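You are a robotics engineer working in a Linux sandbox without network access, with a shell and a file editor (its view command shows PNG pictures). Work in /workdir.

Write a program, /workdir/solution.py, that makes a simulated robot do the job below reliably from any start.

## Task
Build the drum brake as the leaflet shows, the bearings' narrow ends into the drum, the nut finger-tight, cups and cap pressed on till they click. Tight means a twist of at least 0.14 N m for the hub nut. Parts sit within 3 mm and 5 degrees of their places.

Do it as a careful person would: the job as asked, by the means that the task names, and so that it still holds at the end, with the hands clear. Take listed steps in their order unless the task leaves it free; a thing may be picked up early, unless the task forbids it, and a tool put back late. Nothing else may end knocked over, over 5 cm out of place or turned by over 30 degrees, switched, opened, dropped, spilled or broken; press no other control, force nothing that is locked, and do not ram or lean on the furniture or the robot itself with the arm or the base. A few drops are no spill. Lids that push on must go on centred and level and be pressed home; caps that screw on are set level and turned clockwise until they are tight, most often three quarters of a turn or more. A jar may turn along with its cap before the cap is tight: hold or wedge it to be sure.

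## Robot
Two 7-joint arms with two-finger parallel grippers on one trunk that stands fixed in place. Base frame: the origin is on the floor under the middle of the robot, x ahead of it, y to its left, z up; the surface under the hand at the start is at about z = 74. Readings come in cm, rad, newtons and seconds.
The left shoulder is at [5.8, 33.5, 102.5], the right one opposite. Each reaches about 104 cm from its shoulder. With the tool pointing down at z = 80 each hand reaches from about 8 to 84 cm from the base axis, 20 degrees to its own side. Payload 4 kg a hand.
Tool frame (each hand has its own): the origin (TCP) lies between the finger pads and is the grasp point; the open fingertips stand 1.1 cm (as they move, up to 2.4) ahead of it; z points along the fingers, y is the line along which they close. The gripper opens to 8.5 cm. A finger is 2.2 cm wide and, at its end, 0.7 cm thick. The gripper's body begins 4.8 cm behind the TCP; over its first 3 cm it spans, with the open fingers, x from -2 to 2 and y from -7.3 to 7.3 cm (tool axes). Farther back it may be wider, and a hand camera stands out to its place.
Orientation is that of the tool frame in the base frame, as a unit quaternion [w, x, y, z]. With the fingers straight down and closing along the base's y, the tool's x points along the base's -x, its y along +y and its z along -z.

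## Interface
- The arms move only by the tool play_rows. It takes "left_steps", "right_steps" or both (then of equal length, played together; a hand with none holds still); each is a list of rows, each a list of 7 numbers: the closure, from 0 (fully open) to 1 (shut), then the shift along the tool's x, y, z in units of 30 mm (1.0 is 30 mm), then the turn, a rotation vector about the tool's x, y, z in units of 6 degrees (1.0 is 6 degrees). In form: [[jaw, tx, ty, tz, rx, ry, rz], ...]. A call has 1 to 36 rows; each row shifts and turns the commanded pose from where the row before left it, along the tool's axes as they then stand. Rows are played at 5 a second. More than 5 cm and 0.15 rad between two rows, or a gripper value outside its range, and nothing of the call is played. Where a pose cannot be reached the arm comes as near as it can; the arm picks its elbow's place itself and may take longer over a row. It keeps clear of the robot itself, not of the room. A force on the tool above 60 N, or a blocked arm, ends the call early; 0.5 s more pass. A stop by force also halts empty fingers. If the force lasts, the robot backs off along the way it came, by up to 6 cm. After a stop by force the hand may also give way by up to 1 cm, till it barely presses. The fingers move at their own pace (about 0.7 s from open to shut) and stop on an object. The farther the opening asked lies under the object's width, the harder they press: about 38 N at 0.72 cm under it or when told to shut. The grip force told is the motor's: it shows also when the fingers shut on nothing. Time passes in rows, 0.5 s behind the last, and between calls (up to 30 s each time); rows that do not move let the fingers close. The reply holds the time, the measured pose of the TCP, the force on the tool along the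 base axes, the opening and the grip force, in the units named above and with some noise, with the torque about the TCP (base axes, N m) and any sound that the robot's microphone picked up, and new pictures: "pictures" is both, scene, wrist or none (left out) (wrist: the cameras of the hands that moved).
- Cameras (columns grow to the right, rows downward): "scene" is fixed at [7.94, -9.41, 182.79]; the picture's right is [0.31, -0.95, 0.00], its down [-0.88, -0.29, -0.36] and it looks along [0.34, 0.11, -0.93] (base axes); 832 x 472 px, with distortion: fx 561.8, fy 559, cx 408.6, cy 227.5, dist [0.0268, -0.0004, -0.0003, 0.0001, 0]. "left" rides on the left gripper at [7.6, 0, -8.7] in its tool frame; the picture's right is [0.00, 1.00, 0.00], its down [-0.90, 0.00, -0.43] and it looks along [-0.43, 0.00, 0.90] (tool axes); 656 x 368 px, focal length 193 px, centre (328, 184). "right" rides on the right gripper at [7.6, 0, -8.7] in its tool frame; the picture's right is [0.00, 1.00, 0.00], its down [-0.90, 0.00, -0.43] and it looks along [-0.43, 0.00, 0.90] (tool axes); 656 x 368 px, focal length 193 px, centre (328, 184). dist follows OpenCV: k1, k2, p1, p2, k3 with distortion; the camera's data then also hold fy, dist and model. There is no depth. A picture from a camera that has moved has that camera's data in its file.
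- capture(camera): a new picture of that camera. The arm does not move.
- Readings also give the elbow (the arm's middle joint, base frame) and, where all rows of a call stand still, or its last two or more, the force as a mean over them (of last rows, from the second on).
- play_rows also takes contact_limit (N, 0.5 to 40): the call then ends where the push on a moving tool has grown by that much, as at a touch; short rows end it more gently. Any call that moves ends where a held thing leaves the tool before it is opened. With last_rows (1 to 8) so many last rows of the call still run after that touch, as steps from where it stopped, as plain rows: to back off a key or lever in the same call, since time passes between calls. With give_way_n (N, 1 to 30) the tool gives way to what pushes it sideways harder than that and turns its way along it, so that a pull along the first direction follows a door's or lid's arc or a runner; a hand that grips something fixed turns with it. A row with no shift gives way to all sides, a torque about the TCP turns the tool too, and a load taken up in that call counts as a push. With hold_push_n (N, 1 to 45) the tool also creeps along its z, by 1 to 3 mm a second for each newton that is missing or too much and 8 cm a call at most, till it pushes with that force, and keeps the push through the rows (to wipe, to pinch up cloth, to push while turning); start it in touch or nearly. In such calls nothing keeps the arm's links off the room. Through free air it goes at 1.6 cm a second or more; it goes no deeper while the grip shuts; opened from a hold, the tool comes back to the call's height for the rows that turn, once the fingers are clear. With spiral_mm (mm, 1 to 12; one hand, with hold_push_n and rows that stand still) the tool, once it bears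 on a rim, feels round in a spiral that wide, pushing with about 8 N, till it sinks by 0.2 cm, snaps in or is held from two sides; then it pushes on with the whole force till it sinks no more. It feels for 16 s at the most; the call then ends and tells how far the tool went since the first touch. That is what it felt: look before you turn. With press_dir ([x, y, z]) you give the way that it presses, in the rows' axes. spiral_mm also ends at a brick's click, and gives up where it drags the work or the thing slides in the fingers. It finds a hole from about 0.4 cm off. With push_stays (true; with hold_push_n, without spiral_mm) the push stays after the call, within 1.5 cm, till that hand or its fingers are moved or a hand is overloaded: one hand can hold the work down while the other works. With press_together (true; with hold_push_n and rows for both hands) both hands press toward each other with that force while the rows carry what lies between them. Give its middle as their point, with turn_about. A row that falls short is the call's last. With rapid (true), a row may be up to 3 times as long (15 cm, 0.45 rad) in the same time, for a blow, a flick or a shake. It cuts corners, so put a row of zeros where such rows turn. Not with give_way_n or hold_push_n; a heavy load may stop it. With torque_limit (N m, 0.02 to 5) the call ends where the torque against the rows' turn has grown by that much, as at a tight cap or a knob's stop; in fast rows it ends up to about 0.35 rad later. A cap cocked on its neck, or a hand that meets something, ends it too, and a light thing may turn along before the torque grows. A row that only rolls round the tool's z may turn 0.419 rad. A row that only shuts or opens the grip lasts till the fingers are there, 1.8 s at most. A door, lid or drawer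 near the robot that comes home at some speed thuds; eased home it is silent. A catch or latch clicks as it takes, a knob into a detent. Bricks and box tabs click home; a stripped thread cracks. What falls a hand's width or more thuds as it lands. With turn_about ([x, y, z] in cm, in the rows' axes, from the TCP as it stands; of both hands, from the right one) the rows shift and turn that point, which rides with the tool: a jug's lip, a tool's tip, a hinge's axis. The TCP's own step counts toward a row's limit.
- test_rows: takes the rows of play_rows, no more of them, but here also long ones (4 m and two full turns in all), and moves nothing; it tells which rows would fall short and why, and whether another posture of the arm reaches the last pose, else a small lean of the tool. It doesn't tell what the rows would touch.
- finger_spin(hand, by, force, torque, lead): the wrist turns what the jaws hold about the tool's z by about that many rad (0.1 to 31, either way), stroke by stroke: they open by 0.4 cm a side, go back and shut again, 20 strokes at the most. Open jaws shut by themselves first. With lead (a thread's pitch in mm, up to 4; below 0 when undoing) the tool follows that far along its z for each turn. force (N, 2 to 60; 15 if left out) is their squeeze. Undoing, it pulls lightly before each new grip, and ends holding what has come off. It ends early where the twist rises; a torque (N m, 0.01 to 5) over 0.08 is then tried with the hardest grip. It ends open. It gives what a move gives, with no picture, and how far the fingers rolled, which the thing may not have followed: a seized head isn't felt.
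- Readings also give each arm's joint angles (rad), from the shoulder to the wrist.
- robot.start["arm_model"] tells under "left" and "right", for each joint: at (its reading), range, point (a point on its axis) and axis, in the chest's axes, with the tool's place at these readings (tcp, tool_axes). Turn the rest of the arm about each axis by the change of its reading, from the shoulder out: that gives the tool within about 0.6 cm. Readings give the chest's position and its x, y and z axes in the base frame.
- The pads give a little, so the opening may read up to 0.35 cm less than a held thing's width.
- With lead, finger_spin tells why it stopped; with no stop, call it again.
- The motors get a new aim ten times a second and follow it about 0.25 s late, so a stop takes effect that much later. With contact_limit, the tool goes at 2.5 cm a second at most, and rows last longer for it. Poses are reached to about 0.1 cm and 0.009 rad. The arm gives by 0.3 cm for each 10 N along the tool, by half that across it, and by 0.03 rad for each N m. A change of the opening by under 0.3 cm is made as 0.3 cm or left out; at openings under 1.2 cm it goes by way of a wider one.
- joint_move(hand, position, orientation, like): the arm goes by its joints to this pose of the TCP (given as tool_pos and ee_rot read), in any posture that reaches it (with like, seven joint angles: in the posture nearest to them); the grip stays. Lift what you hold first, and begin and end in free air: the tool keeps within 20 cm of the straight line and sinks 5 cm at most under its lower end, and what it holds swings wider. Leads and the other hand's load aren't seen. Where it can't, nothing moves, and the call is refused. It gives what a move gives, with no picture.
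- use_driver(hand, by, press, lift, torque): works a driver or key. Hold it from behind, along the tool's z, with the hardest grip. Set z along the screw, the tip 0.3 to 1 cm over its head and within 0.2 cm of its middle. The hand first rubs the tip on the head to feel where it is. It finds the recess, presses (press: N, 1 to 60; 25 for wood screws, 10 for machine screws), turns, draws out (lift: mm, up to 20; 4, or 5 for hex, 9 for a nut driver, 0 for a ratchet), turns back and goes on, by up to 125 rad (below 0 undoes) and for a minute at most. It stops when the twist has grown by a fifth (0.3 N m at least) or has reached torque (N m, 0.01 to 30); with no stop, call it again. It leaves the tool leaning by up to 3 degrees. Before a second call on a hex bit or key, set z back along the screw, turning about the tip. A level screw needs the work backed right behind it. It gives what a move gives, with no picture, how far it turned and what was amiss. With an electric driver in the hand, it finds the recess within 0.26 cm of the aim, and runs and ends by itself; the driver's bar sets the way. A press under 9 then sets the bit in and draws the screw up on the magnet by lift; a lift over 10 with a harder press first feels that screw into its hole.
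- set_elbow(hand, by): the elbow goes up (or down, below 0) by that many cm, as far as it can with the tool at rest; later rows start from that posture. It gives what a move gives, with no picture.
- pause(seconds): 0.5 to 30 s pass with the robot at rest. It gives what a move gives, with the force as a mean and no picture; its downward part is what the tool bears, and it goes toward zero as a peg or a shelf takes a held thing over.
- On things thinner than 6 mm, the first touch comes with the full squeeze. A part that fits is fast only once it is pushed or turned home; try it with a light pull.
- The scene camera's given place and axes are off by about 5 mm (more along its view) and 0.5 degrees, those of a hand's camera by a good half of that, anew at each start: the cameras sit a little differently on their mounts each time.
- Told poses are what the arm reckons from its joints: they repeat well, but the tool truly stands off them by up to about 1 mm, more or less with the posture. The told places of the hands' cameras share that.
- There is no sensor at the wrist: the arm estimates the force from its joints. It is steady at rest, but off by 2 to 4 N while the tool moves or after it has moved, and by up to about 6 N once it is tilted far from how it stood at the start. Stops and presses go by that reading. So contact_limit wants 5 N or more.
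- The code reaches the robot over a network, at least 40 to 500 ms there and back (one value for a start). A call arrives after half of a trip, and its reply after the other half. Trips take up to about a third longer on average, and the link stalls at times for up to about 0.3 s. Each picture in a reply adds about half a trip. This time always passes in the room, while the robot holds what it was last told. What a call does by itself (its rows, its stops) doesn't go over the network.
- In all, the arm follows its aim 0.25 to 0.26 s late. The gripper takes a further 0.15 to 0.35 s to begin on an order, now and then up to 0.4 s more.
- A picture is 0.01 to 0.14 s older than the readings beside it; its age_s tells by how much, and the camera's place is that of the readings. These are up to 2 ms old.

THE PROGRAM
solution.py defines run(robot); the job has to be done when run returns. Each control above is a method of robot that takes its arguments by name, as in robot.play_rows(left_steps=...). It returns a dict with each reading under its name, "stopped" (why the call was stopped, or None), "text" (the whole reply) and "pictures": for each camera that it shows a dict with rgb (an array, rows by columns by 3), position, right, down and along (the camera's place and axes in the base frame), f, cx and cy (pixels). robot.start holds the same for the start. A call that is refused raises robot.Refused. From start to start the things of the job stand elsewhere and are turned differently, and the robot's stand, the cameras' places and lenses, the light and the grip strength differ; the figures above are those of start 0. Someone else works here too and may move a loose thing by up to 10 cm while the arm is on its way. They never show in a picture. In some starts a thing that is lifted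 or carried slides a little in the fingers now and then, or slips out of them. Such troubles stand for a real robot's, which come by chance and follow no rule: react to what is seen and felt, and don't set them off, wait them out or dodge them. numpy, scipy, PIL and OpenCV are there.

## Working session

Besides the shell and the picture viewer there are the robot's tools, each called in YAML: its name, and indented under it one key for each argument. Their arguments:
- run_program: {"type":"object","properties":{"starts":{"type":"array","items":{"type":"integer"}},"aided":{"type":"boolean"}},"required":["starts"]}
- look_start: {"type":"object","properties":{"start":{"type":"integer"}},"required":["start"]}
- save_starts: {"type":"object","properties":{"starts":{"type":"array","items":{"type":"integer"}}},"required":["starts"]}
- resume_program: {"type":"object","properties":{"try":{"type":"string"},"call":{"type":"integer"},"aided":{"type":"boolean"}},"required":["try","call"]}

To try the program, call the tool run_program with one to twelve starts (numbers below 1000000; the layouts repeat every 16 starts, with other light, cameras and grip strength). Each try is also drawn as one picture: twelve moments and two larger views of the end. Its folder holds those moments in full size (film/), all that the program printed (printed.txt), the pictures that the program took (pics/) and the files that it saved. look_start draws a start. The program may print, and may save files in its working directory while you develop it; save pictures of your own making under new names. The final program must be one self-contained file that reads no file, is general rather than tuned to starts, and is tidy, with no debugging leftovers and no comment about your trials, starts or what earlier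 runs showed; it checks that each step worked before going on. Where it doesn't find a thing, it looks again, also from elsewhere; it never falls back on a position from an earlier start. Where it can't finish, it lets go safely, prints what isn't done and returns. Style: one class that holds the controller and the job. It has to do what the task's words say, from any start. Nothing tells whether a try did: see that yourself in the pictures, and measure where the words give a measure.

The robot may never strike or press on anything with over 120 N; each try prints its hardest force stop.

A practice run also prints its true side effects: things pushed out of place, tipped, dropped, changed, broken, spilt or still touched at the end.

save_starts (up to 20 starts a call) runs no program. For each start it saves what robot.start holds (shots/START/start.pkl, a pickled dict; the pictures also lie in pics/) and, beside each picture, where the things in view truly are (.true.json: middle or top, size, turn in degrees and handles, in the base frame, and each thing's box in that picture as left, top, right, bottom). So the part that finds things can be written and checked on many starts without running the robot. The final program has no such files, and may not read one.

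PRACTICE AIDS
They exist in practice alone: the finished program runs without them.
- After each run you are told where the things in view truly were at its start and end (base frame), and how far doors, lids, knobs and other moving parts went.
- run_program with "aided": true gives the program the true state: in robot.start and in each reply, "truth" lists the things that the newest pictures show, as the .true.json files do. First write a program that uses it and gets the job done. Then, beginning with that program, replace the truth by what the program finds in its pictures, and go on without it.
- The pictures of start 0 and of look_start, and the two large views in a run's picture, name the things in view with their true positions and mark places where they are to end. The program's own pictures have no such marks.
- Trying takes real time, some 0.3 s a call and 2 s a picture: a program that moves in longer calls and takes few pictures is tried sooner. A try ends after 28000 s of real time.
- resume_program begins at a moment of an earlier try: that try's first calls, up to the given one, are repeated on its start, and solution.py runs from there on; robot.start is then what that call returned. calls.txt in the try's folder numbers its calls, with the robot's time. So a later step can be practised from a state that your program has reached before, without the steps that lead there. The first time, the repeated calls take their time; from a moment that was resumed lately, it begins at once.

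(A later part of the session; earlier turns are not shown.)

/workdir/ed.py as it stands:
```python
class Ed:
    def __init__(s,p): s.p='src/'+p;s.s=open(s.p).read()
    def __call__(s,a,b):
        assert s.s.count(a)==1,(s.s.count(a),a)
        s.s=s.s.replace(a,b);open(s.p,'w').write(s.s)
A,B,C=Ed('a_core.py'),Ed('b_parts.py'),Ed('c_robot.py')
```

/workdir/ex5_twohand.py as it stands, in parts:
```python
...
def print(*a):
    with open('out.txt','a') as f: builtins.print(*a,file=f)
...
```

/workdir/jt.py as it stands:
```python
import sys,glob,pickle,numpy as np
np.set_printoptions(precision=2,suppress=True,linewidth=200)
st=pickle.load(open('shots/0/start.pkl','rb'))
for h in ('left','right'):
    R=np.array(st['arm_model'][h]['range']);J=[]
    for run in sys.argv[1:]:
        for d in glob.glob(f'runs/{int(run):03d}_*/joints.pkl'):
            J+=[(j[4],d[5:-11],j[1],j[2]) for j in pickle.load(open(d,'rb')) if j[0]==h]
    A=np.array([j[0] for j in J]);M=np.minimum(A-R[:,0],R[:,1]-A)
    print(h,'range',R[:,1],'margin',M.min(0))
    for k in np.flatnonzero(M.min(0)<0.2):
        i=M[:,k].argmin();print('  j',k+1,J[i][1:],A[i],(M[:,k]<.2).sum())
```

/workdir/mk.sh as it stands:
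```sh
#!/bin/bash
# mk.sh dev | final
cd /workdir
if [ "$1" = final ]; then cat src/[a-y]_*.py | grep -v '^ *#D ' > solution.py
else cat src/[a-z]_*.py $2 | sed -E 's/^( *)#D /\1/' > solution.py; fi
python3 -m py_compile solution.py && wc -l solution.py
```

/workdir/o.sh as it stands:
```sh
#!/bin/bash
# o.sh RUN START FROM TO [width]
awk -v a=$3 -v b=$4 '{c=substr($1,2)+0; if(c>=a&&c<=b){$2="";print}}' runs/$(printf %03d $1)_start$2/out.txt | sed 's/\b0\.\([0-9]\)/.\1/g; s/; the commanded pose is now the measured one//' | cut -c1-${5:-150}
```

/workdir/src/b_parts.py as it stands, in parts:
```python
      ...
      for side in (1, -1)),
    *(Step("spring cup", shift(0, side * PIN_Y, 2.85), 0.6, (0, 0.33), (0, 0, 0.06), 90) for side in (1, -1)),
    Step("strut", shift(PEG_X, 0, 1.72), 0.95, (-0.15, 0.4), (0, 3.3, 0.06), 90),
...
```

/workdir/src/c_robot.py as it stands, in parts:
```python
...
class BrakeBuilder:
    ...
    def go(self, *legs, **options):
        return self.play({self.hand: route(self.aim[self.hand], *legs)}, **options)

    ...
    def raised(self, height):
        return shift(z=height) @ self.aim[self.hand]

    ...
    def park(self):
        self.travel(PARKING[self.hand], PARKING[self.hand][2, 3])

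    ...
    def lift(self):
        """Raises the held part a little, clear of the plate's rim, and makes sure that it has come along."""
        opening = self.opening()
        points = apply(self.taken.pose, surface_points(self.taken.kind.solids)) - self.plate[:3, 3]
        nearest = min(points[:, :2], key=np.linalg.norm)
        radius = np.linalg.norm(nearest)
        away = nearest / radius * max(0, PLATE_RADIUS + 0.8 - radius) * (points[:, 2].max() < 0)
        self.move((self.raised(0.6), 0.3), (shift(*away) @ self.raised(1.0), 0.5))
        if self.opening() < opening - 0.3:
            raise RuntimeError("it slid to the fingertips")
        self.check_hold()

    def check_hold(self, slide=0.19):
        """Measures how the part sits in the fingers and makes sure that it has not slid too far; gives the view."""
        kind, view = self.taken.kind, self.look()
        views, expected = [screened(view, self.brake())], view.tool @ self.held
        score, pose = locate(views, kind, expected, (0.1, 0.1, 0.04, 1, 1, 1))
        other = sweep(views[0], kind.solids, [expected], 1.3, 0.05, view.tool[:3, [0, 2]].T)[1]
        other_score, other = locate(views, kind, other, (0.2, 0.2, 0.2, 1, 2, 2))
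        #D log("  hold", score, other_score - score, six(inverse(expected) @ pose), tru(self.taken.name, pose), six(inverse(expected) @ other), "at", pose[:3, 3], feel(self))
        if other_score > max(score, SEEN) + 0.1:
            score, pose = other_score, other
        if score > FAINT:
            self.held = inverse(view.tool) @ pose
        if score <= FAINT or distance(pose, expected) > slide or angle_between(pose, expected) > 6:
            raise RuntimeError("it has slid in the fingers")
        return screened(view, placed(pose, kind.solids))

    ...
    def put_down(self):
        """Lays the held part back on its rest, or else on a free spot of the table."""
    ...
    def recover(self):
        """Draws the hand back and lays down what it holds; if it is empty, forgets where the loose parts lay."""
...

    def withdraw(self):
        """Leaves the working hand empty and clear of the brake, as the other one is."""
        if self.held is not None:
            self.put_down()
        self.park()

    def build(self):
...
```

```bash
cd /workdir && sed 's/\b0\.\([0-9]\)/.\1/g' runs/038_start0/out.txt | cut -d' ' -f4- | cut -c1-330; echo; grep -v swung runs/038_start50/out.txt | cut -d' ' -f4-| cut -c1-330
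```

```text
  swung right [-.76 .28 -.57 1.70 .16 1.21 2.24] [-.74 .28 -.55 1.70 .15 1.21 2.25]
  swung left [-.76 .28 -.57 1.70 .16 1.21 2.24] [-.76 .28 -.57 1.70 .16 1.21 2.24]
CASE 0 0
  swung left [.08 .34 -.28 1.92 -.87 .83 -1.31] [.10 .34 -.25 1.92 -.88 .84 -1.31]
  swung right [-.30 .18 -.41 1.76 -.71 1.23 .15] [-.30 .18 -.40 1.76 -.72 1.24 .16]
  swung right [-.76 .28 -.57 1.70 .16 1.21 2.24] [-.73 .27 -.53 1.70 .14 1.21 2.27]
  swung left [-.76 .28 -.57 1.70 .16 1.21 2.24] [-.75 .28 -.55 1.70 .15 1.21 2.25]
CASE 0 180
  swung left [-.51 .65 -1.23 1.90 -.04 .57 1.09] [-.51 .64 -1.23 1.90 -.06 .58 1.10]
  swung right [-.30 .18 -.41 1.76 -.71 1.23 .15] [-.34 .18 -.45 1.75 -.71 1.23 .14]
  swung right [-.76 .28 -.57 1.70 .16 1.21 2.24] [-.74 .27 -.53 1.70 .14 1.20 2.26]
  swung left [-.76 .28 -.57 1.70 .16 1.21 2.24] [-.76 .28 -.57 1.70 .16 1.20 2.25]
CASE 1 0
  swung right [-.46 .96 -.62 2.14 -1.42 1.09 2.94] [-.46 .95 -.62 2.14 -1.42 1.09 2.94]
  swung left [-1.16 1.64 -1.50 2.03 .06 .69 1.62] [-1.16 1.64 -1.50 2.03 .05 .69 1.61]
  swung left [-.76 .28 -.57 1.70 .16 1.21 2.24] [-.76 .28 -.56 1.70 .16 1.21 2.24]
  swung right [-.76 .28 -.57 1.70 .16 1.21 2.24] [-.76 .28 -.56 1.70 .15 1.21 2.25]
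CASE 2 0
  swung left [-.17 .45 -.57 1.87 -.76 .76 .21] [-.16 .45 -.56 1.87 -.77 .76 .22]
  swung right [-.31 .11 -.34 1.85 -.79 1.27 -.25] [-.39 .12 -.43 1.85 -.78 1.26 -.26]
  swung right [-.76 .28 -.57 1.70 .16 1.21 2.24] [-.74 .28 -.55 1.70 .15 1.21 2.25]
  swung left [-.76 .28 -.57 1.70 .16 1.21 2.24] [-.77 .29 -.58 1.70 .17 1.21 2.23]
CASE 4 180
  swung left [-.18 .34 -.58 2.02 -.87 .74 .28] [-.18 .34 -.58 2.02 -.88 .74 .30]
  swung right [-.34 .26 -.43 1.72 -.73 1.23 .20] [-.35 .26 -.45 1.71 -.72 1.23 .19]
  swung right [-.76 .28 -.57 1.70 .16 1.21 2.24] [-.74 .27 -.54 1.70 .15 1.20 2.26]
  swung left [-.76 .28 -.57 1.70 .16 1.21 2.24] [-.74 .28 -.55 1.70 .15 1.21 2.25]
CASE 6 0
  swung left [-.40 .86 -.57 2.14 -1.47 1.17 2.89] [-.40 .86 -.57 2.14 -1.46 1.16 2.89]
  swung right [-1.14 1.69 -1.46 2.03 .11 .67 1.64] [-1.14 1.69 -1.46 2.04 .09 .67 1.65]
  swung right [-.76 .28 -.57 1.70 .16 1.21 2.24] [-.75 .28 -.56 1.70 .16 1.21 2.24]
  swung left [-.76 .28 -.57 1.70 .16 1.21 2.24] [-.74 .28 -.56 1.70 .16 1.21 2.25]
CASE 7 0
  swung right [-.37 .93 -.54 2.14 -1.48 1.15 2.97] [-.37 .93 -.55 2.14 -1.48 1.15 2.97]
  swung left [-.78 .96 -.61 2.06 -1.05 1.22 1.16] [-.77 .96 -.60 2.06 -1.05 1.23 1.16]
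  swung left [-.76 .28 -.57 1.70 .16 1.21 2.24] [-.73 .28 -.53 1.70 .15 1.21 2.25]
  swung right [-.76 .28 -.57 1.70 .16 1.21 2.24] [-.75 .28 -.56 1.70 .16 1.21 2.25]
flipped [-2.13 -.30 -2.13 1.45 -.26 1.53 2.08]
NOTE unwind [-2.76 -.38 -2.10 1.69 -.34 1.27 2.82]
  swung left [-.76 .28 -.57 1.70 .16 1.21 2.24] [-.76 .28 -.58 1.70 .17 1.21 2.24]
END cpu 10.19

CASE 0 0
CASE 0 180
CASE 1 0
CASE 2 0
CASE 4 180
CASE 6 0
CASE 7 0
flipped [-2.12 -0.30 -2.13 1.45 -0.25 1.52 2.07]
NOTE unwind [-2.75 -0.37 -2.10 1.69 -0.34 1.27 2.82]
END cpu 11.20
```

```bash
cd /workdir; ./o.sh 37 65 255 278 170; echo; ./o.sh 37 68 268 330 170 | head -70; sed -n 272,277p runs/037_start65/calls.txt
```

```text
c255  t524 hold .61 .01 [.00 .00 .01 .25 -.01 -.00] TRUE [54.0, -4.0] foot 83.8 yaw 173.0 tilt 180 [.00 .04 -.04 .35 -.04 .00] at [54.01 -3.98 83.80] F[1.20 1.30 -.30] ga
c257  t528 lowered [.00 .05 .05 -.10 -.24 -.11] F[.90 1.30 .50] gap 1.77
c264  t538 press [.04 -.08] .00 [1.00 -1.70 3.20] .00
c265  t539 press [.05 -.08] .00 [-1.90 .80 9.10] .00
c266  t540 press [.06 -.09] .00 [-1.30 1.10 13.80] .00
c267  t542 press [.06 -.09] .00 [-3.30 2.70 20.10] .00
c268  t543 press [.06 -.09] -.01 [-4.10 3.10 25.60] .00
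c269  t544 press [.04 -.08] -.01 [-3.90 2.00 30.30] .00
c270  t545 press [.03 -.07] -.01 [-3.30 2.30 35.40] .00
c271  t546 press [.03 -.07] -.01 [-3.80 2.60 40.90] .00
c272  t547 press [.02 -.07] -.01 [-3.80 3.60 46.50] .00
c273  t548 press [-.00 -.06] -.01 [-3.20 2.50 51.30] .00
c273  t548 pressed -.01 51.30 False
c275  t552 SETBACK the arm fell short
c275  t552 STEP spring cup 2

c269  t574 hold .60 -.06 [-.00 .14 .02 -.11 -.02 .00] [.01 .03 .22 .54 -.07 .00] at [54.02 -3.85 83.82] F[1.10 -.10 3.50] gap 1.68
c271  t579 lowered [.02 .05 .29 .13 -.19 .31] F[1.00 1.70 8.50] gap 1.68
c278  t588 press [.04 -.05] .81 [-1.30 1.80 -.40] .00
c279  t589 press [.01 -.06] .78 [-1.30 1.80 4.20] .00
c280  t590 press [-.00 -.05] .77 [-1.70 1.90 9.60] .00
c281  t592 press [.01 -.09] .74 [-1.50 1.00 14.50] .00
c282  t592 press [-.00 -.08] .73 [-2.50 1.70 20.50] .00
c283  t594 press [-.01 -.08] .73 [-3.30 2.10 24.30] .00
c284  t595 press [-.02 -.07] .72 [-3.20 2.80 29.80] .00
c285  t596 press [-.03 -.07] .71 [-3.50 2.90 35.10] .00
c286  t597 press [-.04 -.09] .70 [-3.90 2.80 40.80] .00
c287  t598 press [-.06 -.08] .69 [-3.70 2.50 45.20] .00
c288  t599 press [-.08 -.08] .68 [-4.60 2.80 50.50] .00
c288  t599 NOTE unpressed .68 50.50 False
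c290  t602 SETBACK the arm fell short
c290  t602 STEP spring cup 2
c305  t628 SURVEY missing [spring cup]
c305  t628 NOTE odd hold-down spring [54.00 -4.10 81.30] 180
c305  t628 NOTE odd spring cup [53.80 -4.60 82.60] 134
c309  t655 RESULT .27 [.03 -.03 -.08 -.00 .49 .00] TRUE [53.8, -4.6] foot 81.4 yaw 159.0 tilt 134
c309  t655 NOTE guide False
c315  t668 NOTE astray .08 [57.64 6.72 80.66] tilt .00 fall
c315  t668 SETBACK it is not to be seen
c315  t668 STEP spring cup 3
c330  t699 SURVEY missing []
c330  t699 NOTE odd hold-down spring [54.00 -4.10 81.30] 180
c330  t699 NOTE odd spring cup [53.80 -4.60 82.60] 134
c330  t699 NOTE makeshift right 15.90 yaw -176.15 lean 11.32
272 547.2 s play_rows
273 548.3 s play_rows
274 549.7 s play_rows
275 551.5 s play_rows
276 552.4 s play_rows
277 553.8 s play_rows
```

```bash
cd /workdir && python3 - <<'E'
from ed import *
C('''        self.go((clear, 0.5))
''','''        self.go((self.raised(0.4 * len(heights)), 0.5))
''')
E
for d in runs/033_*; do awk '/STEP/{s=$0} s~/spring cup/&&/lowered/{printf "%s %s %s F%s g%s | ",$5,$6,$7,$13,$15} s~/spring cup/&&/pressed/{printf "P %s %s %s || ",$5,$6,$7}' $d/out.txt; echo; done; ./o.sh 37 68 255 271 220
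```

```text
[0.04 -0.01 0.13 F3.20] g1.8 | P 0.07 25.50 True || [-0.00 0.04 0.11 F0.80] g1.64 | P 0.09 15.20 True || 
[0.01 -0.01 0.12 F2.80] g1.68 | P 0.12 17.50 True || [0.03 0.09 0.15 F4.80] g1.63 | P 0.16 20.70 True || 
[0.07 -0.04 0.21 F5.70] g1.79 | P 0.07 30.60 True || [0.01 0.01 0.17 F2.60] g1.68 | P 0.06 21.70 True || 
[0.02 -0.03 0.16 F4.60] g1.78 | P 0.13 29.70 True || [0.01 0.09 0.18 F5.40] g1.78 | P 0.13 31.00 True || 
[-0.01 0.03 0.12 F2.70] g1.68 | P 0.03 19.30 True || [0.01 0.07 0.12 F1.20] g1.77 | P 0.11 19.10 True || 
[-0.00 0.07 0.12 F1.40] g1.82 | P 0.11 23.90 True || [0.03 0.07 0.12 F3.20] g1.68 | P 0.11 19.70 True || 

[0.02 -0.02 0.15 F5.00] g1.79 | P 0.10 18.80 True || [0.00 0.05 0.15 F1.70] g1.68 | P 0.06 24.20 True || 
[0.00 -0.02 0.13 F1.60] g1.63 | P 0.08 23.10 True || [0.02 0.04 0.11 F4.50] g1.76 | P 0.08 25.70 True || 
[0.05 -0.03 0.14 F2.90] g1.64 | P 0.08 24.10 True || [-0.01 0.06 0.14 F3.20] g1.81 | P 0.07 22.40 True || 

[0.01 0.07 0.08 F1.10] g1.76 | P 0.07 25.70 True || [0.00 0.06 0.16 F3.50] g1.67 | P 0.09 21.90 True || 
c256  t553 NOTE lies [34.30 -1.20]
c256  t553 inspect 1.00 .67 68 moved [.03 -.01 .00] [44.99 31.81 .00]
c256  t553 grasp left .20 yaw 70.00 lean .00
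c258  t556 NOTE lies [34.30 -4.10]
c258  t556 inspect 1.00 .75 68 moved [-.01 .00 .00] [44.98 31.81 .00]
c258  t556 grasp left .00 yaw 70.00 lean .00
c261  t561 inspect .00 .66 81 moved [.01 .04 -.00] [45.01 31.84 -20.00]
c263  t563 gripped F[1.90 -.80 4.50] gap 1.68
c265  t566 hold .40 -.01 [.01 -.00 .01 .16 -.01 .00] [.02 -.01 .02 .13 -.06 .00] at [45.00 31.83 74.96] F[1.60 -.10 -.50] gap 1.68
c267  t568 hold .49 .01 [-.01 -.00 .00 .07 .01 -.00] [-.01 .03 -.04 .12 .04 -.00] at [44.98 31.79 83.64] F[3.90 .50 .50] gap 1.68
c269  t574 hold .60 -.06 [-.00 .14 .02 -.11 -.02 .00] [.01 .03 .22 .54 -.07 .00] at [54.02 -3.85 83.82] F[1.10 -.10 3.50] gap 1.68
c271  t579 lowered [.02 .05 .29 .13 -.19 .31] F[1.00 1.70 8.50] gap 1.68
```

```bash
cd /workdir && for d in runs/02[2-9]_* runs/03[0-7]_*; do [ -f $d/out.txt ] && awk '/STEP/{s=$0} s~/spring cup/&&/lowered|spiral/{print $4,$7}' $d/out.txt; done | sort | uniq -c | awk '{printf "%s:%s×%s ",$2,$3,$1}'; echo;  for d in runs/02[2-9]_* runs/03[0-7]_*; do [ -f $d/out.txt ] && awk '/STEP/{s=$0} /  hold/{h=$8} s~/spring cup/&&/lowered/{print h}' $d/out.txt; done | sort -n | uniq -c | awk '{printf "%s×%s ",$2,$1}'
```

```text
lowered:0.05×1 lowered:0.06×2 lowered:0.08×2 lowered:0.10×2 lowered:0.11×4 lowered:0.12×10 lowered:0.13×7 lowered:0.14×10 lowered:0.15×8 lowered:0.16×9 lowered:0.17×8 lowered:0.18×7 lowered:0.19×3 lowered:0.20×1 lowered:0.21×2 lowered:0.22×1 lowered:0.23×1 lowered:0.25×1 lowered:0.26×1 lowered:0.27×1 lowered:0.29×1 
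-0.15×1 -0.01×11 -0.00×30 0.00×26 0.01×13 0.14×1 
```

```bash
cd /workdir && for d in runs/02[2-9]_* runs/03[0-7]_*; do [ -f $d/out.txt ] && awk -v d=$d '/STEP/{s=$0} /  hold/{h=$0;y=$8} s~/spring cup/&&/lowered/{p=($7>0.22||y>0.1||y<-0.1); if(p){print d; print h; print $0}} p&&/pressed/{print;p=0}' $d/out.txt; done | sed 's/\b0\.\([0-9]\)/.\1/g' | cut -c1-200; cat vw.py
```

```text
runs/023_start11
c202 p68 t473   hold .69 -.00 [-.00 -.01 .00 .09 .03 -.00] TRUE [54.0, 10.0] foot 83.5 yaw -69.0 tilt 1 [-.01 .08 -.12 .28 .16 -.00] at [54.00 9.97 83.65] F[1.70 -.90 -1.40] gap 1.67
c204 p68 t478   lowered [.05 -.01 .23 -.06 -.28 -.11] F[.50 -.60 1.00] gap 1.67
c216 p68 t496   pressed .05 31.40 True
runs/028_start16
c146 p52 t320   hold .67 .06 [.01 -.15 .02 -.10 .02 .00] TRUE [54.0, 10.2] foot 83.9 yaw -158.0 tilt 0 [.01 -.00 .29 -.73 .06 .00] at [54.02 9.99 83.71] F[.20 .60 .50] gap 1.67
c148 p52 t324   lowered [.03 .03 .27 -.25 .14 .15] F[-1.90 -1.60 4.70] gap 1.67
c157 p52 t339   pressed .04 3.20 True
runs/028_start23
c165 p59 t363   hold .68 .02 [.00 -.00 .00 .19 -.02 .00] TRUE [53.9, 10.1] foot 83.5 yaw -177.0 tilt 0 [.01 .14 -.21 .42 -.13 .00] at [53.98 10.08 83.58] F[-.60 .20 -.60] gap 1.81
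c167 p59 t367   lowered [.05 -.04 .26 -.18 -.22 -.06] F[-.90 -.40 2.00] gap 1.81
c179 p59 t384   pressed .06 31.00 True
runs/037_start66
c231 p73 t495   hold .67 .02 [.00 -.00 .00 .26 .01 -.00] TRUE [54.0, 10.0] foot 83.6 yaw -123.0 tilt 0 [.01 .12 -.16 .54 .01 -.00] at [53.98 9.97 83.63] F[-1.00 -.50 .30] gap 1.76
c233 p73 t499   lowered [-.01 -.03 .25 .04 -.14 -.21] F[-.60 .80 5.90] gap 1.76
c244 p73 t512   pressed .05 24.40 True
runs/037_start68
c269 p88 t574   hold .60 -.06 [-.00 .14 .02 -.11 -.02 .00]  [.01 .03 .22 .54 -.07 .00] at [54.02 -3.85 83.82] F[1.10 -.10 3.50] gap 1.68
c271 p88 t579   lowered [.02 .05 .29 .13 -.19 .31] F[1.00 1.70 8.50] gap 1.68
c288 p88 t599 NOTE unpressed .68 50.50 False
from lib import *
# vw.py run start call[,hand]... : crops round the TCP
ims=[]
for a in sys.argv[1:]:
    run,st,c,*h=a.split(',');r=rec(int(run),int(st),int(c),{'l':'left','r':'right'}[h[0]] if h else None)
    ims.append(gam(rgb_of(int(run),int(st),r))[120:330,203:453])
grid(ims,min(3,len(ims)),k=2)
```

```bash
cd /workdir && cat > /tmp/a.py <<'E'
import glob,re,numpy as np,collections
D=collections.defaultdict(list)
for f in glob.glob('runs/02[8-9]_*/out.txt')+glob.glob('runs/03[0-7]_*/out.txt'):
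    k=0
    for l in open(f):
        if 'STEP' in l: n=' '.join(l.split()[4:-1]);k=0
        if '  hold ' in l:
            v=np.array(re.search(r'\[(.*?)\]',l).group(1).split(),float);D[n,min(k,1)].append(np.linalg.norm(v[:3]));k+=1
for k in sorted(D):
    a=np.sort(D[k]);print(k,len(a),np.round(a[(a>0.07)&(a<.3)],2))
E
python3 /tmp/a.py
```

```text
('cap', 0) 39 [0.07 0.08 0.08 0.22]
('cap', 1) 53 []
('hold-down spring', 0) 90 [0.07 0.07 0.07 0.08 0.09 0.1 ]
('hold-down spring', 1) 133 [0.08 0.1  0.11]
('large bearing', 0) 29 [0.07 0.08 0.08 0.08 0.21]
('large bearing', 1) 53 [0.08]
('nut', 0) 31 [0.07 0.08]
('nut', 1) 48 [0.15]
('return spring', 0) 30 []
('return spring', 1) 53 []
('shoe', 0) 90 [0.07]
('shoe', 1) 167 [0.07 0.09 0.11 0.13 0.16 0.22]
('small bearing', 0) 31 [0.07 0.07 0.07 0.08 0.08 0.08 0.1 ]
('small bearing', 1) 54 []
('spring cup', 0) 66 [0.07 0.07 0.08 0.08 0.1  0.15]
('spring cup', 1) 108 [0.14 0.15]
('strut', 0) 27 [0.07 0.08 0.09 0.09 0.1  0.12 0.13]
('strut', 1) 53 [0.08 0.13]
('washer', 0) 24 [0.07 0.07 0.09]
('washer', 1) 48 [0.16]
('wheel cylinder', 0) 54 []
('wheel cylinder', 1) 87 [0.07 0.08 0.09 0.1  0.13 0.15]
```

```bash
cd /workdir && python3 - <<'E'
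from ed import *
C('''            raise RuntimeError("it slid to the fingertips")
        self.check_hold()
''','''            raise RuntimeError("it slid to the fingertips")
        self.check_hold(slide=0.19)
''')
C('def check_hold(self, slide=0.19)','def check_hold(self, slide=0.125)')
B('0.6, (0, 0.33)','0.6, (0, 0.28)')
C('''    def withdraw(self):
        """Leaves the working hand empty and clear of the brake, as the other one is."""
        if self.held is not None:
            self.put_down()
        self.park()
''','''    def withdraw(self):
        """Leaves the working hand empty and clear of the brake, as the other one is."""
        if self.held is not None:
            self.recover()
        self.park()
''')
E
./mk.sh dev; rm -rf src_v4; cp -r src src_v4; cat sm.py | head -30
```

```text
1629 solution.py
import sys,re,glob
# one line a start: steps with their setbacks
for d in sorted(glob.glob(f'runs/{int(sys.argv[1]):03d}_*'),key=lambda d:int(d.split('start')[1])):
    o=[];step='';last=None
    for l in open(d+'/out.txt'):
        m=re.match(r'c(\d+) p(\d+) t(\d+) +(.*)',l)
        if not m: o.append(l.strip()[-70:]);continue
        t=m[4]
        if t.startswith('STEP'): step=t[5:-2];continue
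        e=t[8:36] if t.startswith('SETBACK') else 'thud' if 'thud' in t else 'spiral' if t.startswith('spiral') else t[7:] if t.startswith('SURVEY') and '[]' not in t else t if t.startswith('NOTE') else None
        if e and e.startswith('NOTE odd') and any(e[:22] in x for x in o[-6:]): e=None
        if e: o.append((f'\n   {step}: ' if step!=last else '')+f'{m[1]} {e};');last=step
    print(d,'last:',step,*o)
```

run_program:
  starts: [76,77,78,79,80,81,82,83,84,85,86,87]
  aided: true

```text
start 76: the program ran to its end; ended at 966 s after 449 calls; force stops 0; side effects: none; picture: runs/039_start76/film.png
truly, at the start (base frame, cm): wheel cylinder middle [31.3, -14.0, 75.8], turned -90.0 degrees; lined shoe middle [59.4, 20.1, 75.5], turned 90.0 degrees; hold-down spring middle [46.5, 19.0, 74.5], turned -77.0 degrees; lined shoe middle [50.7, 34.0, 75.5], turned 72.0 degrees; hold-down spring middle [40.6, 13.1, 74.5], turned -118.0 degrees; adjuster strut middle [32.2, 25.4, 74.8], turned -76.0 degrees; return spring middle [38.1, 24.1, 74.6], turned -84.0 degrees; large bearing middle [31.8, -21.9, 74.7], turned -89.0 degrees; hub drum middle [51.7, -20.4, 77.3], turned -100.0 degrees; small bearing middle [32.6, -29.2, 74.6], turned -113.0 degrees; thrust washer middle [46.3, -37.3, 75.3], turned -89.0 degrees; spring cup middle [31.6, 0.9, 74.4], turned -115.0 degrees; spring cup middle [30.1, 6.3, 74.4], turned -74.0 degrees; hub nut middle [39.5, -35.8, 74.6], turned -75.0 degrees; grease cap middle [64.4, -38.4, 75.9], turned -109.0 degrees
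truly, at the end (base frame, cm): hub drum middle [54.0, 3.1, 82.6], turned -90.0 degrees; washer rest middle [46.3, -37.3, 74.6], turned -89.0 degrees
The brake is built.

start 77: the program ran to its end; ended at 1287 s after 585 calls; force stops 0; side effects: none; picture: runs/039_start77/film.png
truly, at the start (base frame, cm): wheel cylinder middle [40.3, -8.2, 75.8], turned -75.0 degrees; lined shoe middle [52.4, 18.1, 75.5], turned 74.0 degrees; hold-down spring middle [39.5, 13.9, 74.5], turned -129.0 degrees; lined shoe middle [51.6, 31.3, 75.5], turned 80.0 degrees; hold-down spring middle [41.5, 0.0, 74.5], turned -98.0 degrees; adjuster strut middle [34.9, 20.5, 74.8], turned -92.0 degrees; return spring middle [39.9, 31.7, 74.6], turned -98.0 degrees; large bearing middle [33.2, -21.8, 74.7], turned -95.0 degrees; hub drum middle [56.6, -21.8, 77.3], turned -100.0 degrees; small bearing middle [40.8, -28.2, 74.6], turned -115.0 degrees; thrust washer middle [48.0, -41.1, 75.3], turned -87.0 degrees; spring cup middle [38.9, 4.3, 74.4], turned -59.0 degrees; spring cup middle [31.2, -4.1, 74.4], turned -83.0 degrees; hub nut middle [34.0, -35.2, 74.6], turned -82.0 degrees; grease cap middle [56.9, -38.0, 75.9], turned -92.0 degrees; washer rest middle [48.0, -41.1, 74.6], turned -87.0 degrees
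truly, at the end (base frame, cm): large bearing middle [54.0, 3.0, 80.9], turned -55.0 degrees; hub drum middle [54.0, 3.1, 82.6], turned -90.0 degrees; small bearing middle [54.0, 3.0, 85.2], turned 144.0 degrees; hub nut middle [54.0, 3.0, 86.9], turned 31.0 degrees; grease cap middle [54.0, 3.1, 87.1], turned -2.0 degrees; washer rest middle [48.0, -41.1, 74.6], turned -87.0 degrees
The brake is built.

start 78: the program ran to its end; ended at 1110 s after 474 calls; force stops 0; side effects: none; picture: runs/039_start78/film.png
truly, at the start (base frame, cm): wheel cylinder middle [34.7, -11.5, 75.8], turned -75.0 degrees; lined shoe middle [57.2, 16.8, 75.5], turned 98.0 degrees; hold-down spring middle [39.5, 12.1, 74.5], turned -60.0 degrees; lined shoe middle [65.1, 27.9, 75.5], turned 86.0 degrees; hold-down spring middle [46.5, 17.5, 74.5], turned -130.0 degrees; adjuster strut middle [34.9, 30.3, 74.8], turned -107.0 degrees; return spring middle [40.9, 33.3, 74.6], turned -93.0 degrees; large bearing middle [32.9, -22.4, 74.7], turned -79.0 degrees; hub drum middle [50.9, -17.8, 77.3], turned -101.0 degrees; small bearing middle [34.1, -29.4, 74.6], turned -79.0 degrees; thrust washer middle [41.8, -32.9, 75.3], turned -91.0 degrees; spring cup middle [30.4, 10.0, 74.4], turned -114.0 degrees; spring cup middle [34.2, -2.5, 74.4], turned -96.0 degrees; hub nut middle [38.8, -37.9, 74.6], turned -69.0 degrees; grease cap middle [51.0, -42.5, 75.9], turned -78.0 degrees; washer rest middle [41.8, -32.9, 74.6], turned -91.0 degrees
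truly, at the end (base frame, cm): hub drum middle [54.0, 3.0, 82.6], turned -90.0 degrees; small bearing middle [54.0, 3.0, 85.2], turned -179.0 degrees; thrust washer middle [54.0, 3.0, 86.0], turned 1.0 degrees; hub nut middle [54.0, 3.0, 86.9], turned 29.0 degrees; grease cap middle [54.0, 3.0, 87.1], turned -100.0 degrees; washer rest middle [41.8, -32.9, 74.6], turned -91.0 degrees
The brake is built.

start 79: the program ran to its end; ended at 1093 s after 440 calls; force stops 0; side effects: none; picture: runs/039_start79/film.png
truly, at the start (base frame, cm): wheel cylinder middle [32.6, -13.4, 75.8], turned -63.0 degrees; lined shoe middle [58.6, 18.1, 75.5], turned 86.0 degrees; hold-down spring middle [44.7, 14.4, 74.5], turned -113.0 degrees; lined shoe middle [58.7, 31.2, 75.5], turned 93.0 degrees; hold-down spring middle [30.4, 2.3, 74.5], turned -65.0 degrees; adjuster strut middle [45.4, 26.5, 74.8], turned -109.0 degrees; return spring middle [33.9, 27.5, 74.6], turned -65.0 degrees; large bearing middle [37.0, -22.1, 74.7], turned -76.0 degrees; hub drum middle [54.2, -19.4, 77.3], turned -103.0 degrees; small bearing middle [31.3, -29.3, 74.6], turned -91.0 degrees; thrust washer middle [46.1, -36.1, 75.3], turned -80.0 degrees; spring cup middle [39.8, 10.1, 74.4], turned -66.0 degrees; spring cup middle [42.1, -2.4, 74.4], turned -60.0 degrees; hub nut middle [38.1, -36.1, 74.6], turned -96.0 degrees; grease cap middle [52.6, -41.7, 75.9], turned -84.0 degrees
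truly, at the end (base frame, cm): large bearing middle [54.0, 3.0, 80.9], turned -36.0 degrees; hub drum middle [54.0, 3.0, 82.6], turned -90.0 degrees; small bearing middle [54.0, 3.0, 85.2], turned 168.0 degrees; thrust washer middle [54.0, 3.0, 86.0], turned 0.0 degrees; hub nut middle [54.0, 3.0, 86.9], turned -30.0 degrees; grease cap middle [54.0, 3.0, 87.1], turned 16.0 degrees; washer rest middle [46.1, -36.1, 74.6], turned -80.0 degrees
The brake is built.

start 80: the program ran to its end; ended at 1100 s after 436 calls; force stops 0; side effects: none; picture: runs/039_start80/film.png
truly, at the start (base frame, cm): wheel cylinder middle [39.5, -9.4, 75.8], turned -76.0 degrees; lined shoe middle [53.9, 18.7, 75.5], turned 86.0 degrees; hold-down spring middle [39.8, 8.1, 74.5], turned -81.0 degrees; lined shoe middle [51.7, 31.4, 75.5], turned 73.0 degrees; hold-down spring middle [34.3, 6.8, 74.5], turned -65.0 degrees; adjuster strut middle [32.0, 27.8, 74.8], turned -109.0 degrees; return spring middle [39.4, 19.0, 74.6], turned -86.0 degrees; large bearing middle [33.4, -22.0, 74.7], turned -86.0 degrees; hub drum middle [55.9, -21.2, 77.3], turned -87.0 degrees; small bearing middle [40.6, -24.5, 74.6], turned -88.0 degrees; thrust washer middle [41.4, -37.9, 75.3], turned -117.0 degrees; spring cup middle [43.0, -2.0, 74.4], turned -60.0 degrees; spring cup middle [39.9, -15.5, 74.4], turned -88.0 degrees; hub nut middle [34.9, -32.0, 74.6], turned -75.0 degrees; grease cap middle [52.3, -41.1, 75.9], turned -101.0 degrees; washer rest middle [41.4, -37.9, 74.6], turned -117.0 degrees
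truly, at the end (base frame, cm): large bearing middle [54.0, 3.0, 80.9], turned -46.0 degrees; hub drum middle [54.0, 3.0, 82.6], turned -90.0 degrees; small bearing middle [54.0, 3.0, 85.2], turned 172.0 degrees; thrust washer middle [54.0, 3.0, 86.0], turned 2.0 degrees; hub nut middle [54.0, 3.0, 86.9], turned 30.0 degrees; grease cap middle [54.0, 3.0, 87.1], turned -1.0 degrees; washer rest middle [41.4, -37.9, 74.6], turned -117.0 degrees
The brake is built.

start 81: the program ran to its end; ended at 1053 s after 421 calls; force stops 0; side effects: none; picture: runs/039_start81/film.png
truly, at the start (base frame, cm): wheel cylinder middle [30.6, -11.4, 75.8], turned -92.0 degrees; lined shoe middle [50.7, 18.7, 75.5], turned 121.0 degrees; hold-down spring middle [40.1, 17.2, 74.5], turned -85.0 degrees; lined shoe middle [67.6, 31.9, 75.5], turned 78.0 degrees; hold-down spring middle [42.6, 7.7, 74.5], turned -122.0 degrees; adjuster strut middle [33.4, 20.4, 74.8], turned -83.0 degrees; return spring middle [47.3, 35.6, 74.6], turned -90.0 degrees; large bearing middle [33.8, -21.2, 74.7], turned -98.0 degrees; hub drum middle [49.9, -17.3, 77.3], turned -98.0 degrees; small bearing middle [35.1, -29.4, 74.6], turned -86.0 degrees; thrust washer middle [50.2, -36.0, 75.3], turned -89.0 degrees; spring cup middle [39.0, 7.1, 74.4], turned -86.0 degrees; spring cup middle [37.3, 0.9, 74.4], turned -123.0 degrees; hub nut middle [45.0, -35.0, 74.6], turned -125.0 degrees; grease cap middle [60.7, -40.5, 75.9], turned -61.0 degrees; leaflet middle [74.9, -8.5, 87.3], turned -95.0 degrees
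truly, at the end (base frame, cm): large bearing middle [54.0, 3.0, 80.9], turned -58.0 degrees; hub drum middle [54.0, 3.0, 82.6], turned -90.0 degrees; small bearing middle [54.0, 3.0, 85.2], turned 174.0 degrees; hub nut middle [54.0, 3.0, 86.9], turned -30.0 degrees; grease cap middle [54.0, 3.0, 87.1], turned 39.0 degrees; washer rest middle [50.2, -36.0, 74.6], turned -89.0 degrees
The brake is built.

start 82: the program ran to its end; ended at 1213 s after 452 calls; force stops 0; side effects: none; picture: runs/039_start82/film.png
truly, at the start (base frame, cm): wheel cylinder middle [30.8, -12.2, 75.8], turned -83.0 degrees; lined shoe middle [60.2, 15.6, 75.5], turned 85.0 degrees; hold-down spring middle [44.0, 11.3, 74.5], turned -55.0 degrees; lined shoe middle [52.8, 28.4, 75.5], turned 59.0 degrees; hold-down spring middle [34.1, 9.3, 74.5], turned -123.0 degrees; adjuster strut middle [31.3, 26.4, 74.8], turned -99.0 degrees; return spring middle [39.3, 29.7, 74.6], turned -78.0 degrees; large bearing middle [38.4, -21.5, 74.7], turned -60.0 degrees; hub drum middle [54.3, -17.0, 77.3], turned -96.0 degrees; small bearing middle [31.4, -19.2, 74.6], turned -95.0 degrees; thrust washer middle [39.8, -41.5, 75.3], turned -65.0 degrees; spring cup middle [41.1, 2.9, 74.4], turned -120.0 degrees; spring cup middle [40.5, 8.8, 74.4], turned -83.0 degrees; hub nut middle [38.9, -31.7, 74.6], turned -112.0 degrees; grease cap middle [64.6, -41.0, 75.9], turned -112.0 degrees
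truly, at the end (base frame, cm): large bearing middle [54.0, 3.0, 80.9], turned -15.0 degrees; hub drum middle [54.1, 3.1, 82.6], turned -90.0 degrees; small bearing middle [54.0, 3.0, 85.2], turned 155.0 degrees; hub nut middle [54.0, 3.0, 86.9], turned 9.0 degrees; grease cap middle [54.1, 3.1, 87.1], turned 8.0 degrees; washer rest middle [39.8, -41.5, 74.6], turned -65.0 degrees
The brake is built.

start 83: the program ran to its end; ended at 1299 s after 571 calls; force stops 0; side effects: none; picture: runs/039_start83/film.png
truly, at the start (base frame, cm): wheel cylinder middle [41.4, -19.8, 75.8], turned -58.0 degrees; lined shoe middle [64.8, 21.0, 75.5], turned 83.0 degrees; hold-down spring middle [36.1, 2.7, 74.5], turned -81.0 degrees; lined shoe middle [52.6, 33.4, 75.5], turned 106.0 degrees; hold-down spring middle [31.9, -5.6, 74.5], turned -88.0 degrees; adjuster strut middle [35.0, 24.7, 74.8], turned -84.0 degrees; return spring middle [39.6, 16.0, 74.6], turned -97.0 degrees; large bearing middle [41.3, -28.5, 74.7], turned -103.0 degrees; hub drum middle [62.2, -20.5, 77.3], turned -85.0 degrees; small bearing middle [34.2, -26.5, 74.6], turned -90.0 degrees; thrust washer middle [50.7, -35.0, 75.3], turned -66.0 degrees; spring cup middle [39.3, -13.6, 74.4], turned -93.0 degrees; spring cup middle [43.9, -7.3, 74.4], turned -66.0 degrees; hub nut middle [37.2, -34.5, 74.6], turned -117.0 degrees; grease cap middle [67.8, -37.4, 75.9], turned -83.0 degrees; washer rest middle [50.7, -35.0, 74.6], turned -66.0 degrees
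truly, at the end (base frame, cm): hub drum middle [54.0, 3.1, 82.6], turned -90.0 degrees; small bearing middle [54.0, 3.0, 85.2], turned 170.0 degrees; thrust washer middle [54.0, 3.0, 86.0], turned -1.0 degrees; hub nut middle [54.0, 3.0, 86.9], turned -31.0 degrees; grease cap middle [54.0, 3.1, 87.1], turned 160.0 degrees; washer rest middle [50.7, -35.0, 74.6], turned -66.0 degrees
The brake is built.

start 84: the program ran to its end; ended at 1018 s after 418 calls; force stops 0; side effects: none; picture: runs/039_start84/film.png
truly, at the start (base frame, cm): wheel cylinder middle [37.1, -10.3, 75.8], turned -93.0 degrees; lined shoe middle [51.8, 18.6, 75.5], turned 102.0 degrees; hold-down spring middle [38.0, 2.5, 74.5], turned -75.0 degrees; lined shoe middle [59.5, 32.7, 75.5], turned 90.0 degrees; hold-down spring middle [41.0, 8.7, 74.5], turned -112.0 degrees; adjuster strut middle [33.9, 23.6, 74.8], turned -72.0 degrees; return spring middle [39.9, 26.2, 74.6], turned -98.0 degrees; large bearing middle [37.8, -20.2, 74.7], turned -104.0 degrees; hub drum middle [57.3, -16.7, 77.3], turned -77.0 degrees; small bearing middle [38.3, -27.6, 74.6], turned -117.0 degrees; thrust washer middle [45.8, -37.9, 75.3], turned -123.0 degrees; spring cup middle [39.1, -1.6, 74.4], turned -105.0 degrees; spring cup middle [33.0, -2.7, 74.4], turned -103.0 degrees; hub nut middle [45.7, -31.5, 74.6], turned -70.0 degrees; grease cap middle [64.2, -37.5, 75.9], turned -94.0 degrees; washer rest middle [45.8, -37.9, 74.6], turned -123.0 degrees
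truly, at the end (base frame, cm): large bearing middle [54.0, 3.0, 80.9], turned -63.0 degrees; hub drum middle [54.0, 3.0, 82.6], turned -90.0 degrees; small bearing middle [54.0, 3.0, 85.2], turned 143.0 degrees; hub nut middle [54.0, 3.0, 86.9], turned 31.0 degrees; grease cap middle [54.0, 3.0, 87.1], turned -5.0 degrees; washer rest middle [45.8, -37.9, 74.6], turned -123.0 degrees
The brake is built.

start 85: the program ran to its end; ended at 1041 s after 491 calls; force stops 0; side effects: none; picture: runs/039_start85/film.png
truly, at the start (base frame, cm): wheel cylinder middle [42.4, -18.9, 75.8], turned -128.0 degrees; lined shoe middle [54.2, 19.4, 75.5], turned 80.0 degrees; hold-down spring middle [38.5, 11.4, 74.5], turned -108.0 degrees; lined shoe middle [68.4, 31.7, 75.5], turned 67.0 degrees; hold-down spring middle [43.6, -2.2, 74.5], turned -71.0 degrees; adjuster strut middle [34.1, 31.6, 74.8], turned -70.0 degrees; return spring middle [51.9, 33.6, 74.6], turned -56.0 degrees; large bearing middle [44.5, -29.8, 74.7], turned -87.0 degrees; hub drum middle [58.9, -18.3, 77.3], turned -91.0 degrees; small bearing middle [35.2, -25.1, 74.6], turned -74.0 degrees; thrust washer middle [56.2, -44.0, 75.3], turned -118.0 degrees; spring cup middle [31.9, -0.6, 74.4], turned -107.0 degrees; spring cup middle [38.1, 6.1, 74.4], turned -56.0 degrees; hub nut middle [45.2, -39.1, 74.6], turned -83.0 degrees; grease cap middle [54.5, -36.4, 75.9], turned -110.0 degrees
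truly, at the end (base frame, cm): hub drum middle [54.0, 3.1, 82.6], turned -90.0 degrees; small bearing middle [54.0, 3.0, 85.2], turned -174.0 degrees; thrust washer middle [54.0, 3.0, 86.0], turned 0.0 degrees; hub nut middle [54.0, 3.0, 86.9], turned 29.0 degrees; grease cap middle [54.0, 3.1, 87.1], turned -109.0 degrees; washer rest middle [56.2, -44.0, 74.6], turned -118.0 degrees
The brake is built.

start 86: the program ran to its end; ended at 1123 s after 463 calls; force stops 0; side effects: none; picture: runs/039_start86/film.png
truly, at the start (base frame, cm): wheel cylinder middle [33.8, -11.6, 75.8], turned -82.0 degrees; lined shoe middle [57.4, 18.0, 75.5], turned 68.0 degrees; hold-down spring middle [34.2, 15.0, 74.5], turned -70.0 degrees; lined shoe middle [62.7, 33.3, 75.5], turned 75.0 degrees; hold-down spring middle [36.6, -5.0, 74.5], turned -65.0 degrees; adjuster strut middle [44.0, 26.8, 74.8], turned -85.0 degrees; return spring middle [36.6, 24.7, 74.6], turned -62.0 degrees; large bearing middle [39.8, -14.2, 74.7], turned -90.0 degrees; hub drum middle [54.9, -22.1, 77.3], turned -96.0 degrees; small bearing middle [38.1, -22.4, 74.6], turned -96.0 degrees; thrust washer middle [47.9, -42.2, 75.3], turned -93.0 degrees; spring cup middle [41.1, 0.7, 74.4], turned -124.0 degrees; spring cup middle [30.5, 7.3, 74.4], turned -90.0 degrees; hub nut middle [31.5, -36.2, 74.6], turned -64.0 degrees; grease cap middle [58.2, -38.1, 75.9], turned -56.0 degrees
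truly, at the end (base frame, cm): hub drum middle [54.0, 3.1, 82.6], turned -90.0 degrees; grease cap middle [54.0, 3.1, 87.1], turned 33.0 degrees; washer rest middle [47.9, -42.2, 74.6], turned -93.0 degrees
The brake is built.

start 87: the program ran to its end; ended at 1476 s after 581 calls; force stops 0; side effects: none; picture: runs/039_start87/film.png
truly, at the start (base frame, cm): wheel cylinder middle [32.5, -12.6, 75.8], turned -122.0 degrees; lined shoe middle [56.8, 17.1, 75.5], turned 87.0 degrees; hold-down spring middle [33.6, 15.5, 74.5], turned -120.0 degrees; lined shoe middle [51.4, 28.1, 75.5], turned 80.0 degrees; hold-down spring middle [29.9, 9.7, 74.5], turned -107.0 degrees; adjuster strut middle [33.2, 31.7, 74.8], turned -63.0 degrees; return spring middle [40.6, 28.1, 74.6], turned -90.0 degrees; large bearing middle [35.1, -22.2, 74.7], turned -73.0 degrees; hub drum middle [51.5, -21.4, 77.3], turned -101.0 degrees; small bearing middle [34.1, -30.0, 74.6], turned -88.0 degrees; thrust washer middle [42.2, -39.4, 75.3], turned -113.0 degrees; spring cup middle [47.8, -7.4, 74.4], turned -106.0 degrees; spring cup middle [38.4, 0.4, 74.4], turned -127.0 degrees; hub nut middle [33.4, -39.9, 74.6], turned -85.0 degrees; grease cap middle [55.5, -39.4, 75.9], turned -85.0 degrees
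truly, at the end (base frame, cm): hub drum middle [54.0, 3.0, 82.6], turned -90.0 degrees; small bearing middle [54.0, 3.0, 85.2], turned -178.0 degrees; thrust washer middle [54.0, 3.0, 86.0], turned 0.0 degrees; hub nut middle [54.0, 3.0, 86.9], turned 30.0 degrees; grease cap middle [54.0, 3.0, 87.1], turned 10.0 degrees; washer rest middle [42.2, -39.4, 74.6], turned -113.0 degrees
The brake is built.
```

```bash
cd /workdir; python3 sm.py 39 | cut -c1-420; python3 jt.py 39; grep -h "hardest\|force stop" runs/039_start7[67]/printed.txt | head -3; ls runs/039_start76
```

```text
runs/039_start76 last: cap 
   cap: 405 thud; 405 it slipped out of the finger; 423 NOTE lies [123.40 51.50 -7.90];
runs/039_start77 last: cap 
   wheel cylinder: 40 it is no longer where it was; 
   hold-down spring: 132 NOTE again; 134 NOTE again; 136 it is not in its seat; 151 missing [hold-down spring]; 151 NOTE odd hold-down spring [53.90 10.10 81.30] 0; 155 NOTE guide False; 161 NOTE astray 0.27 [53.86 10.17 80.69] tilt 0.00 ; 
   spring cup: 216 spiral; 216 it does not go onto its seat; 269 spiral; 269 it does not go onto its seat; 305 NOTE again; 307 NOTE again; 309 it is not in its seat; 324 missing [spring cup]; 328 NOTE guide True; 
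   large bearing: 409 NOTE unpressed 0.21 49.80 False; 420 NOTE again; 
   drum: 449 NOTE drum again 0.10 -0.03 0.01;
runs/039_start78 last: cap 
   hold-down spring: 109 thud; 109 it slipped out of the finger; 127 NOTE lies [32.60 1.20]; 146 NOTE lies [34.70 -0.10]; 
   cap: 429 thud; 429 it slipped out of the finger; 447 NOTE lies [94.00 26.90 -23.00];
runs/039_start79 last: cap 
   shoe: 61 it is no longer where it was;
runs/039_start80 last: cap 
   spring cup: 133 NOTE makeshift left 11.69 yaw 40.00 lean 12.00; 135 NOTE makeshift left 11.18 yaw 40.00 lean 12.00; 142 it has to be laid down in th;
runs/039_start81 last: cap
runs/039_start82 last: cap 
   wheel cylinder: 40 it is no longer where it was; 
   large bearing: 284 NOTE unpressed -0.03 36.60 False;
runs/039_start83 last: cap 
   return spring: 222 it slipped out of the finger; 240 NOTE lies [134.70 31.80 98.70]; 248 it slipped out of the finger; 266 NOTE lies [136.20 31.60 100.60]; 
   cap: 457 thud; 457 it slipped out of the finger; 472 NOTE odd grease cap [59.80 -34.50 75.90] 180; 475 NOTE lies [33.70 101.30 -7.50]; 490 NOTE met [0.01 -0.05 -0.09] F[-0.50 0.70 3.90] gap 6.71; 497 it has to be laid down in th; 507 NOTE lies [-21.10 -29.40 -6.90]; 507 it is no longer where it was; 525 NOTE lies [-26.30 -32.30 2.00]; 525 it is no longer where it was; 543 NOTE lies [101.90 34.50 -0.30];
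runs/039_start84 last: cap
runs/039_start85 last: cap 
   hold-down spring: 116 NOTE makeshift left 11.59 yaw 30.00 lean 12.00; 118 NOTE makeshift left 11.18 yaw 30.00 lean 12.00; 125 it has to be laid down in th; 
   nut: 391 thud; 391 it slipped out of the finger; 409 NOTE lies [100.70 -6.50]; 
   cap: 445 it slipped out of the finger; 463 NOTE lies [132.50 28.70 -24.00];
runs/039_start86 last: cap 
   wheel cylinder: 51 it has slid in the fingers; 
   nut: 389 it is no longer where it was;
runs/039_start87 last: cap 
   wheel cylinder: 51 thud; 51 it slipped out of the finger; 69 NOTE lies [112.10 6.60]; 
   spring cup: 163 NOTE makeshift left 15.65 yaw 70.00 lean 0.00; 165 NOTE makeshift left 12.66 yaw 70.00 lean 12.00; 172 it has to be laid down in th; 189 it slipped out of the finger; 207 NOTE lies [45.40 2.60]; 236 NOTE lies [46.40 -4.20]; 
   large bearing: 312 it slipped out of the finger; 327 missing [large bearing]; 327 NOTE odd large bearing [54.20 2.90 82.30] 8; 331 NOTE guide False; 337 NOTE astray 0.14 [53.20 2.71 79.00] tilt 0.00 fall; 337 it is not to be seen; 352 missing [large bearing]; 356 NOTE guide False; 362 NOTE astray 0.10 [53.37 3.09 80.71] tilt 0.00 ; 362 it is not to be seen; 377 missing [large bearing]; 377 NOTE odd large bearing [
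left range [3.05 2.2  3.05 2.53 3.05 2.04 3.05] margin [2.16 1.13 2.12 0.07 1.64 0.62 0.28]
  j 4 ('039_start76', 7, [31.45, 28.65, 76.59]) [ 0.07  0.54 -0.12  2.46  0.4   0.15  0.76] 89
right range [3.05 2.2  3.05 2.53 3.05 2.04 3.05] margin [1.89 1.09 1.6  0.05 1.6  0.49 0.1 ]
  j 4 ('039_start79', 11, [31.48, -29.37, 76.45]) [ 0.33  0.55  0.26  2.48 -0.8   0.18 -0.72] 134
  j 7 ('039_start83', 14, [41.97, -1.71, 99.99]) [-0.4   0.94 -0.57  2.14 -1.46  1.13  2.96] 4
calls.txt
film
film.png
joints.pkl
out.txt
pics
printed.txt
solution.py
views.pkl
```

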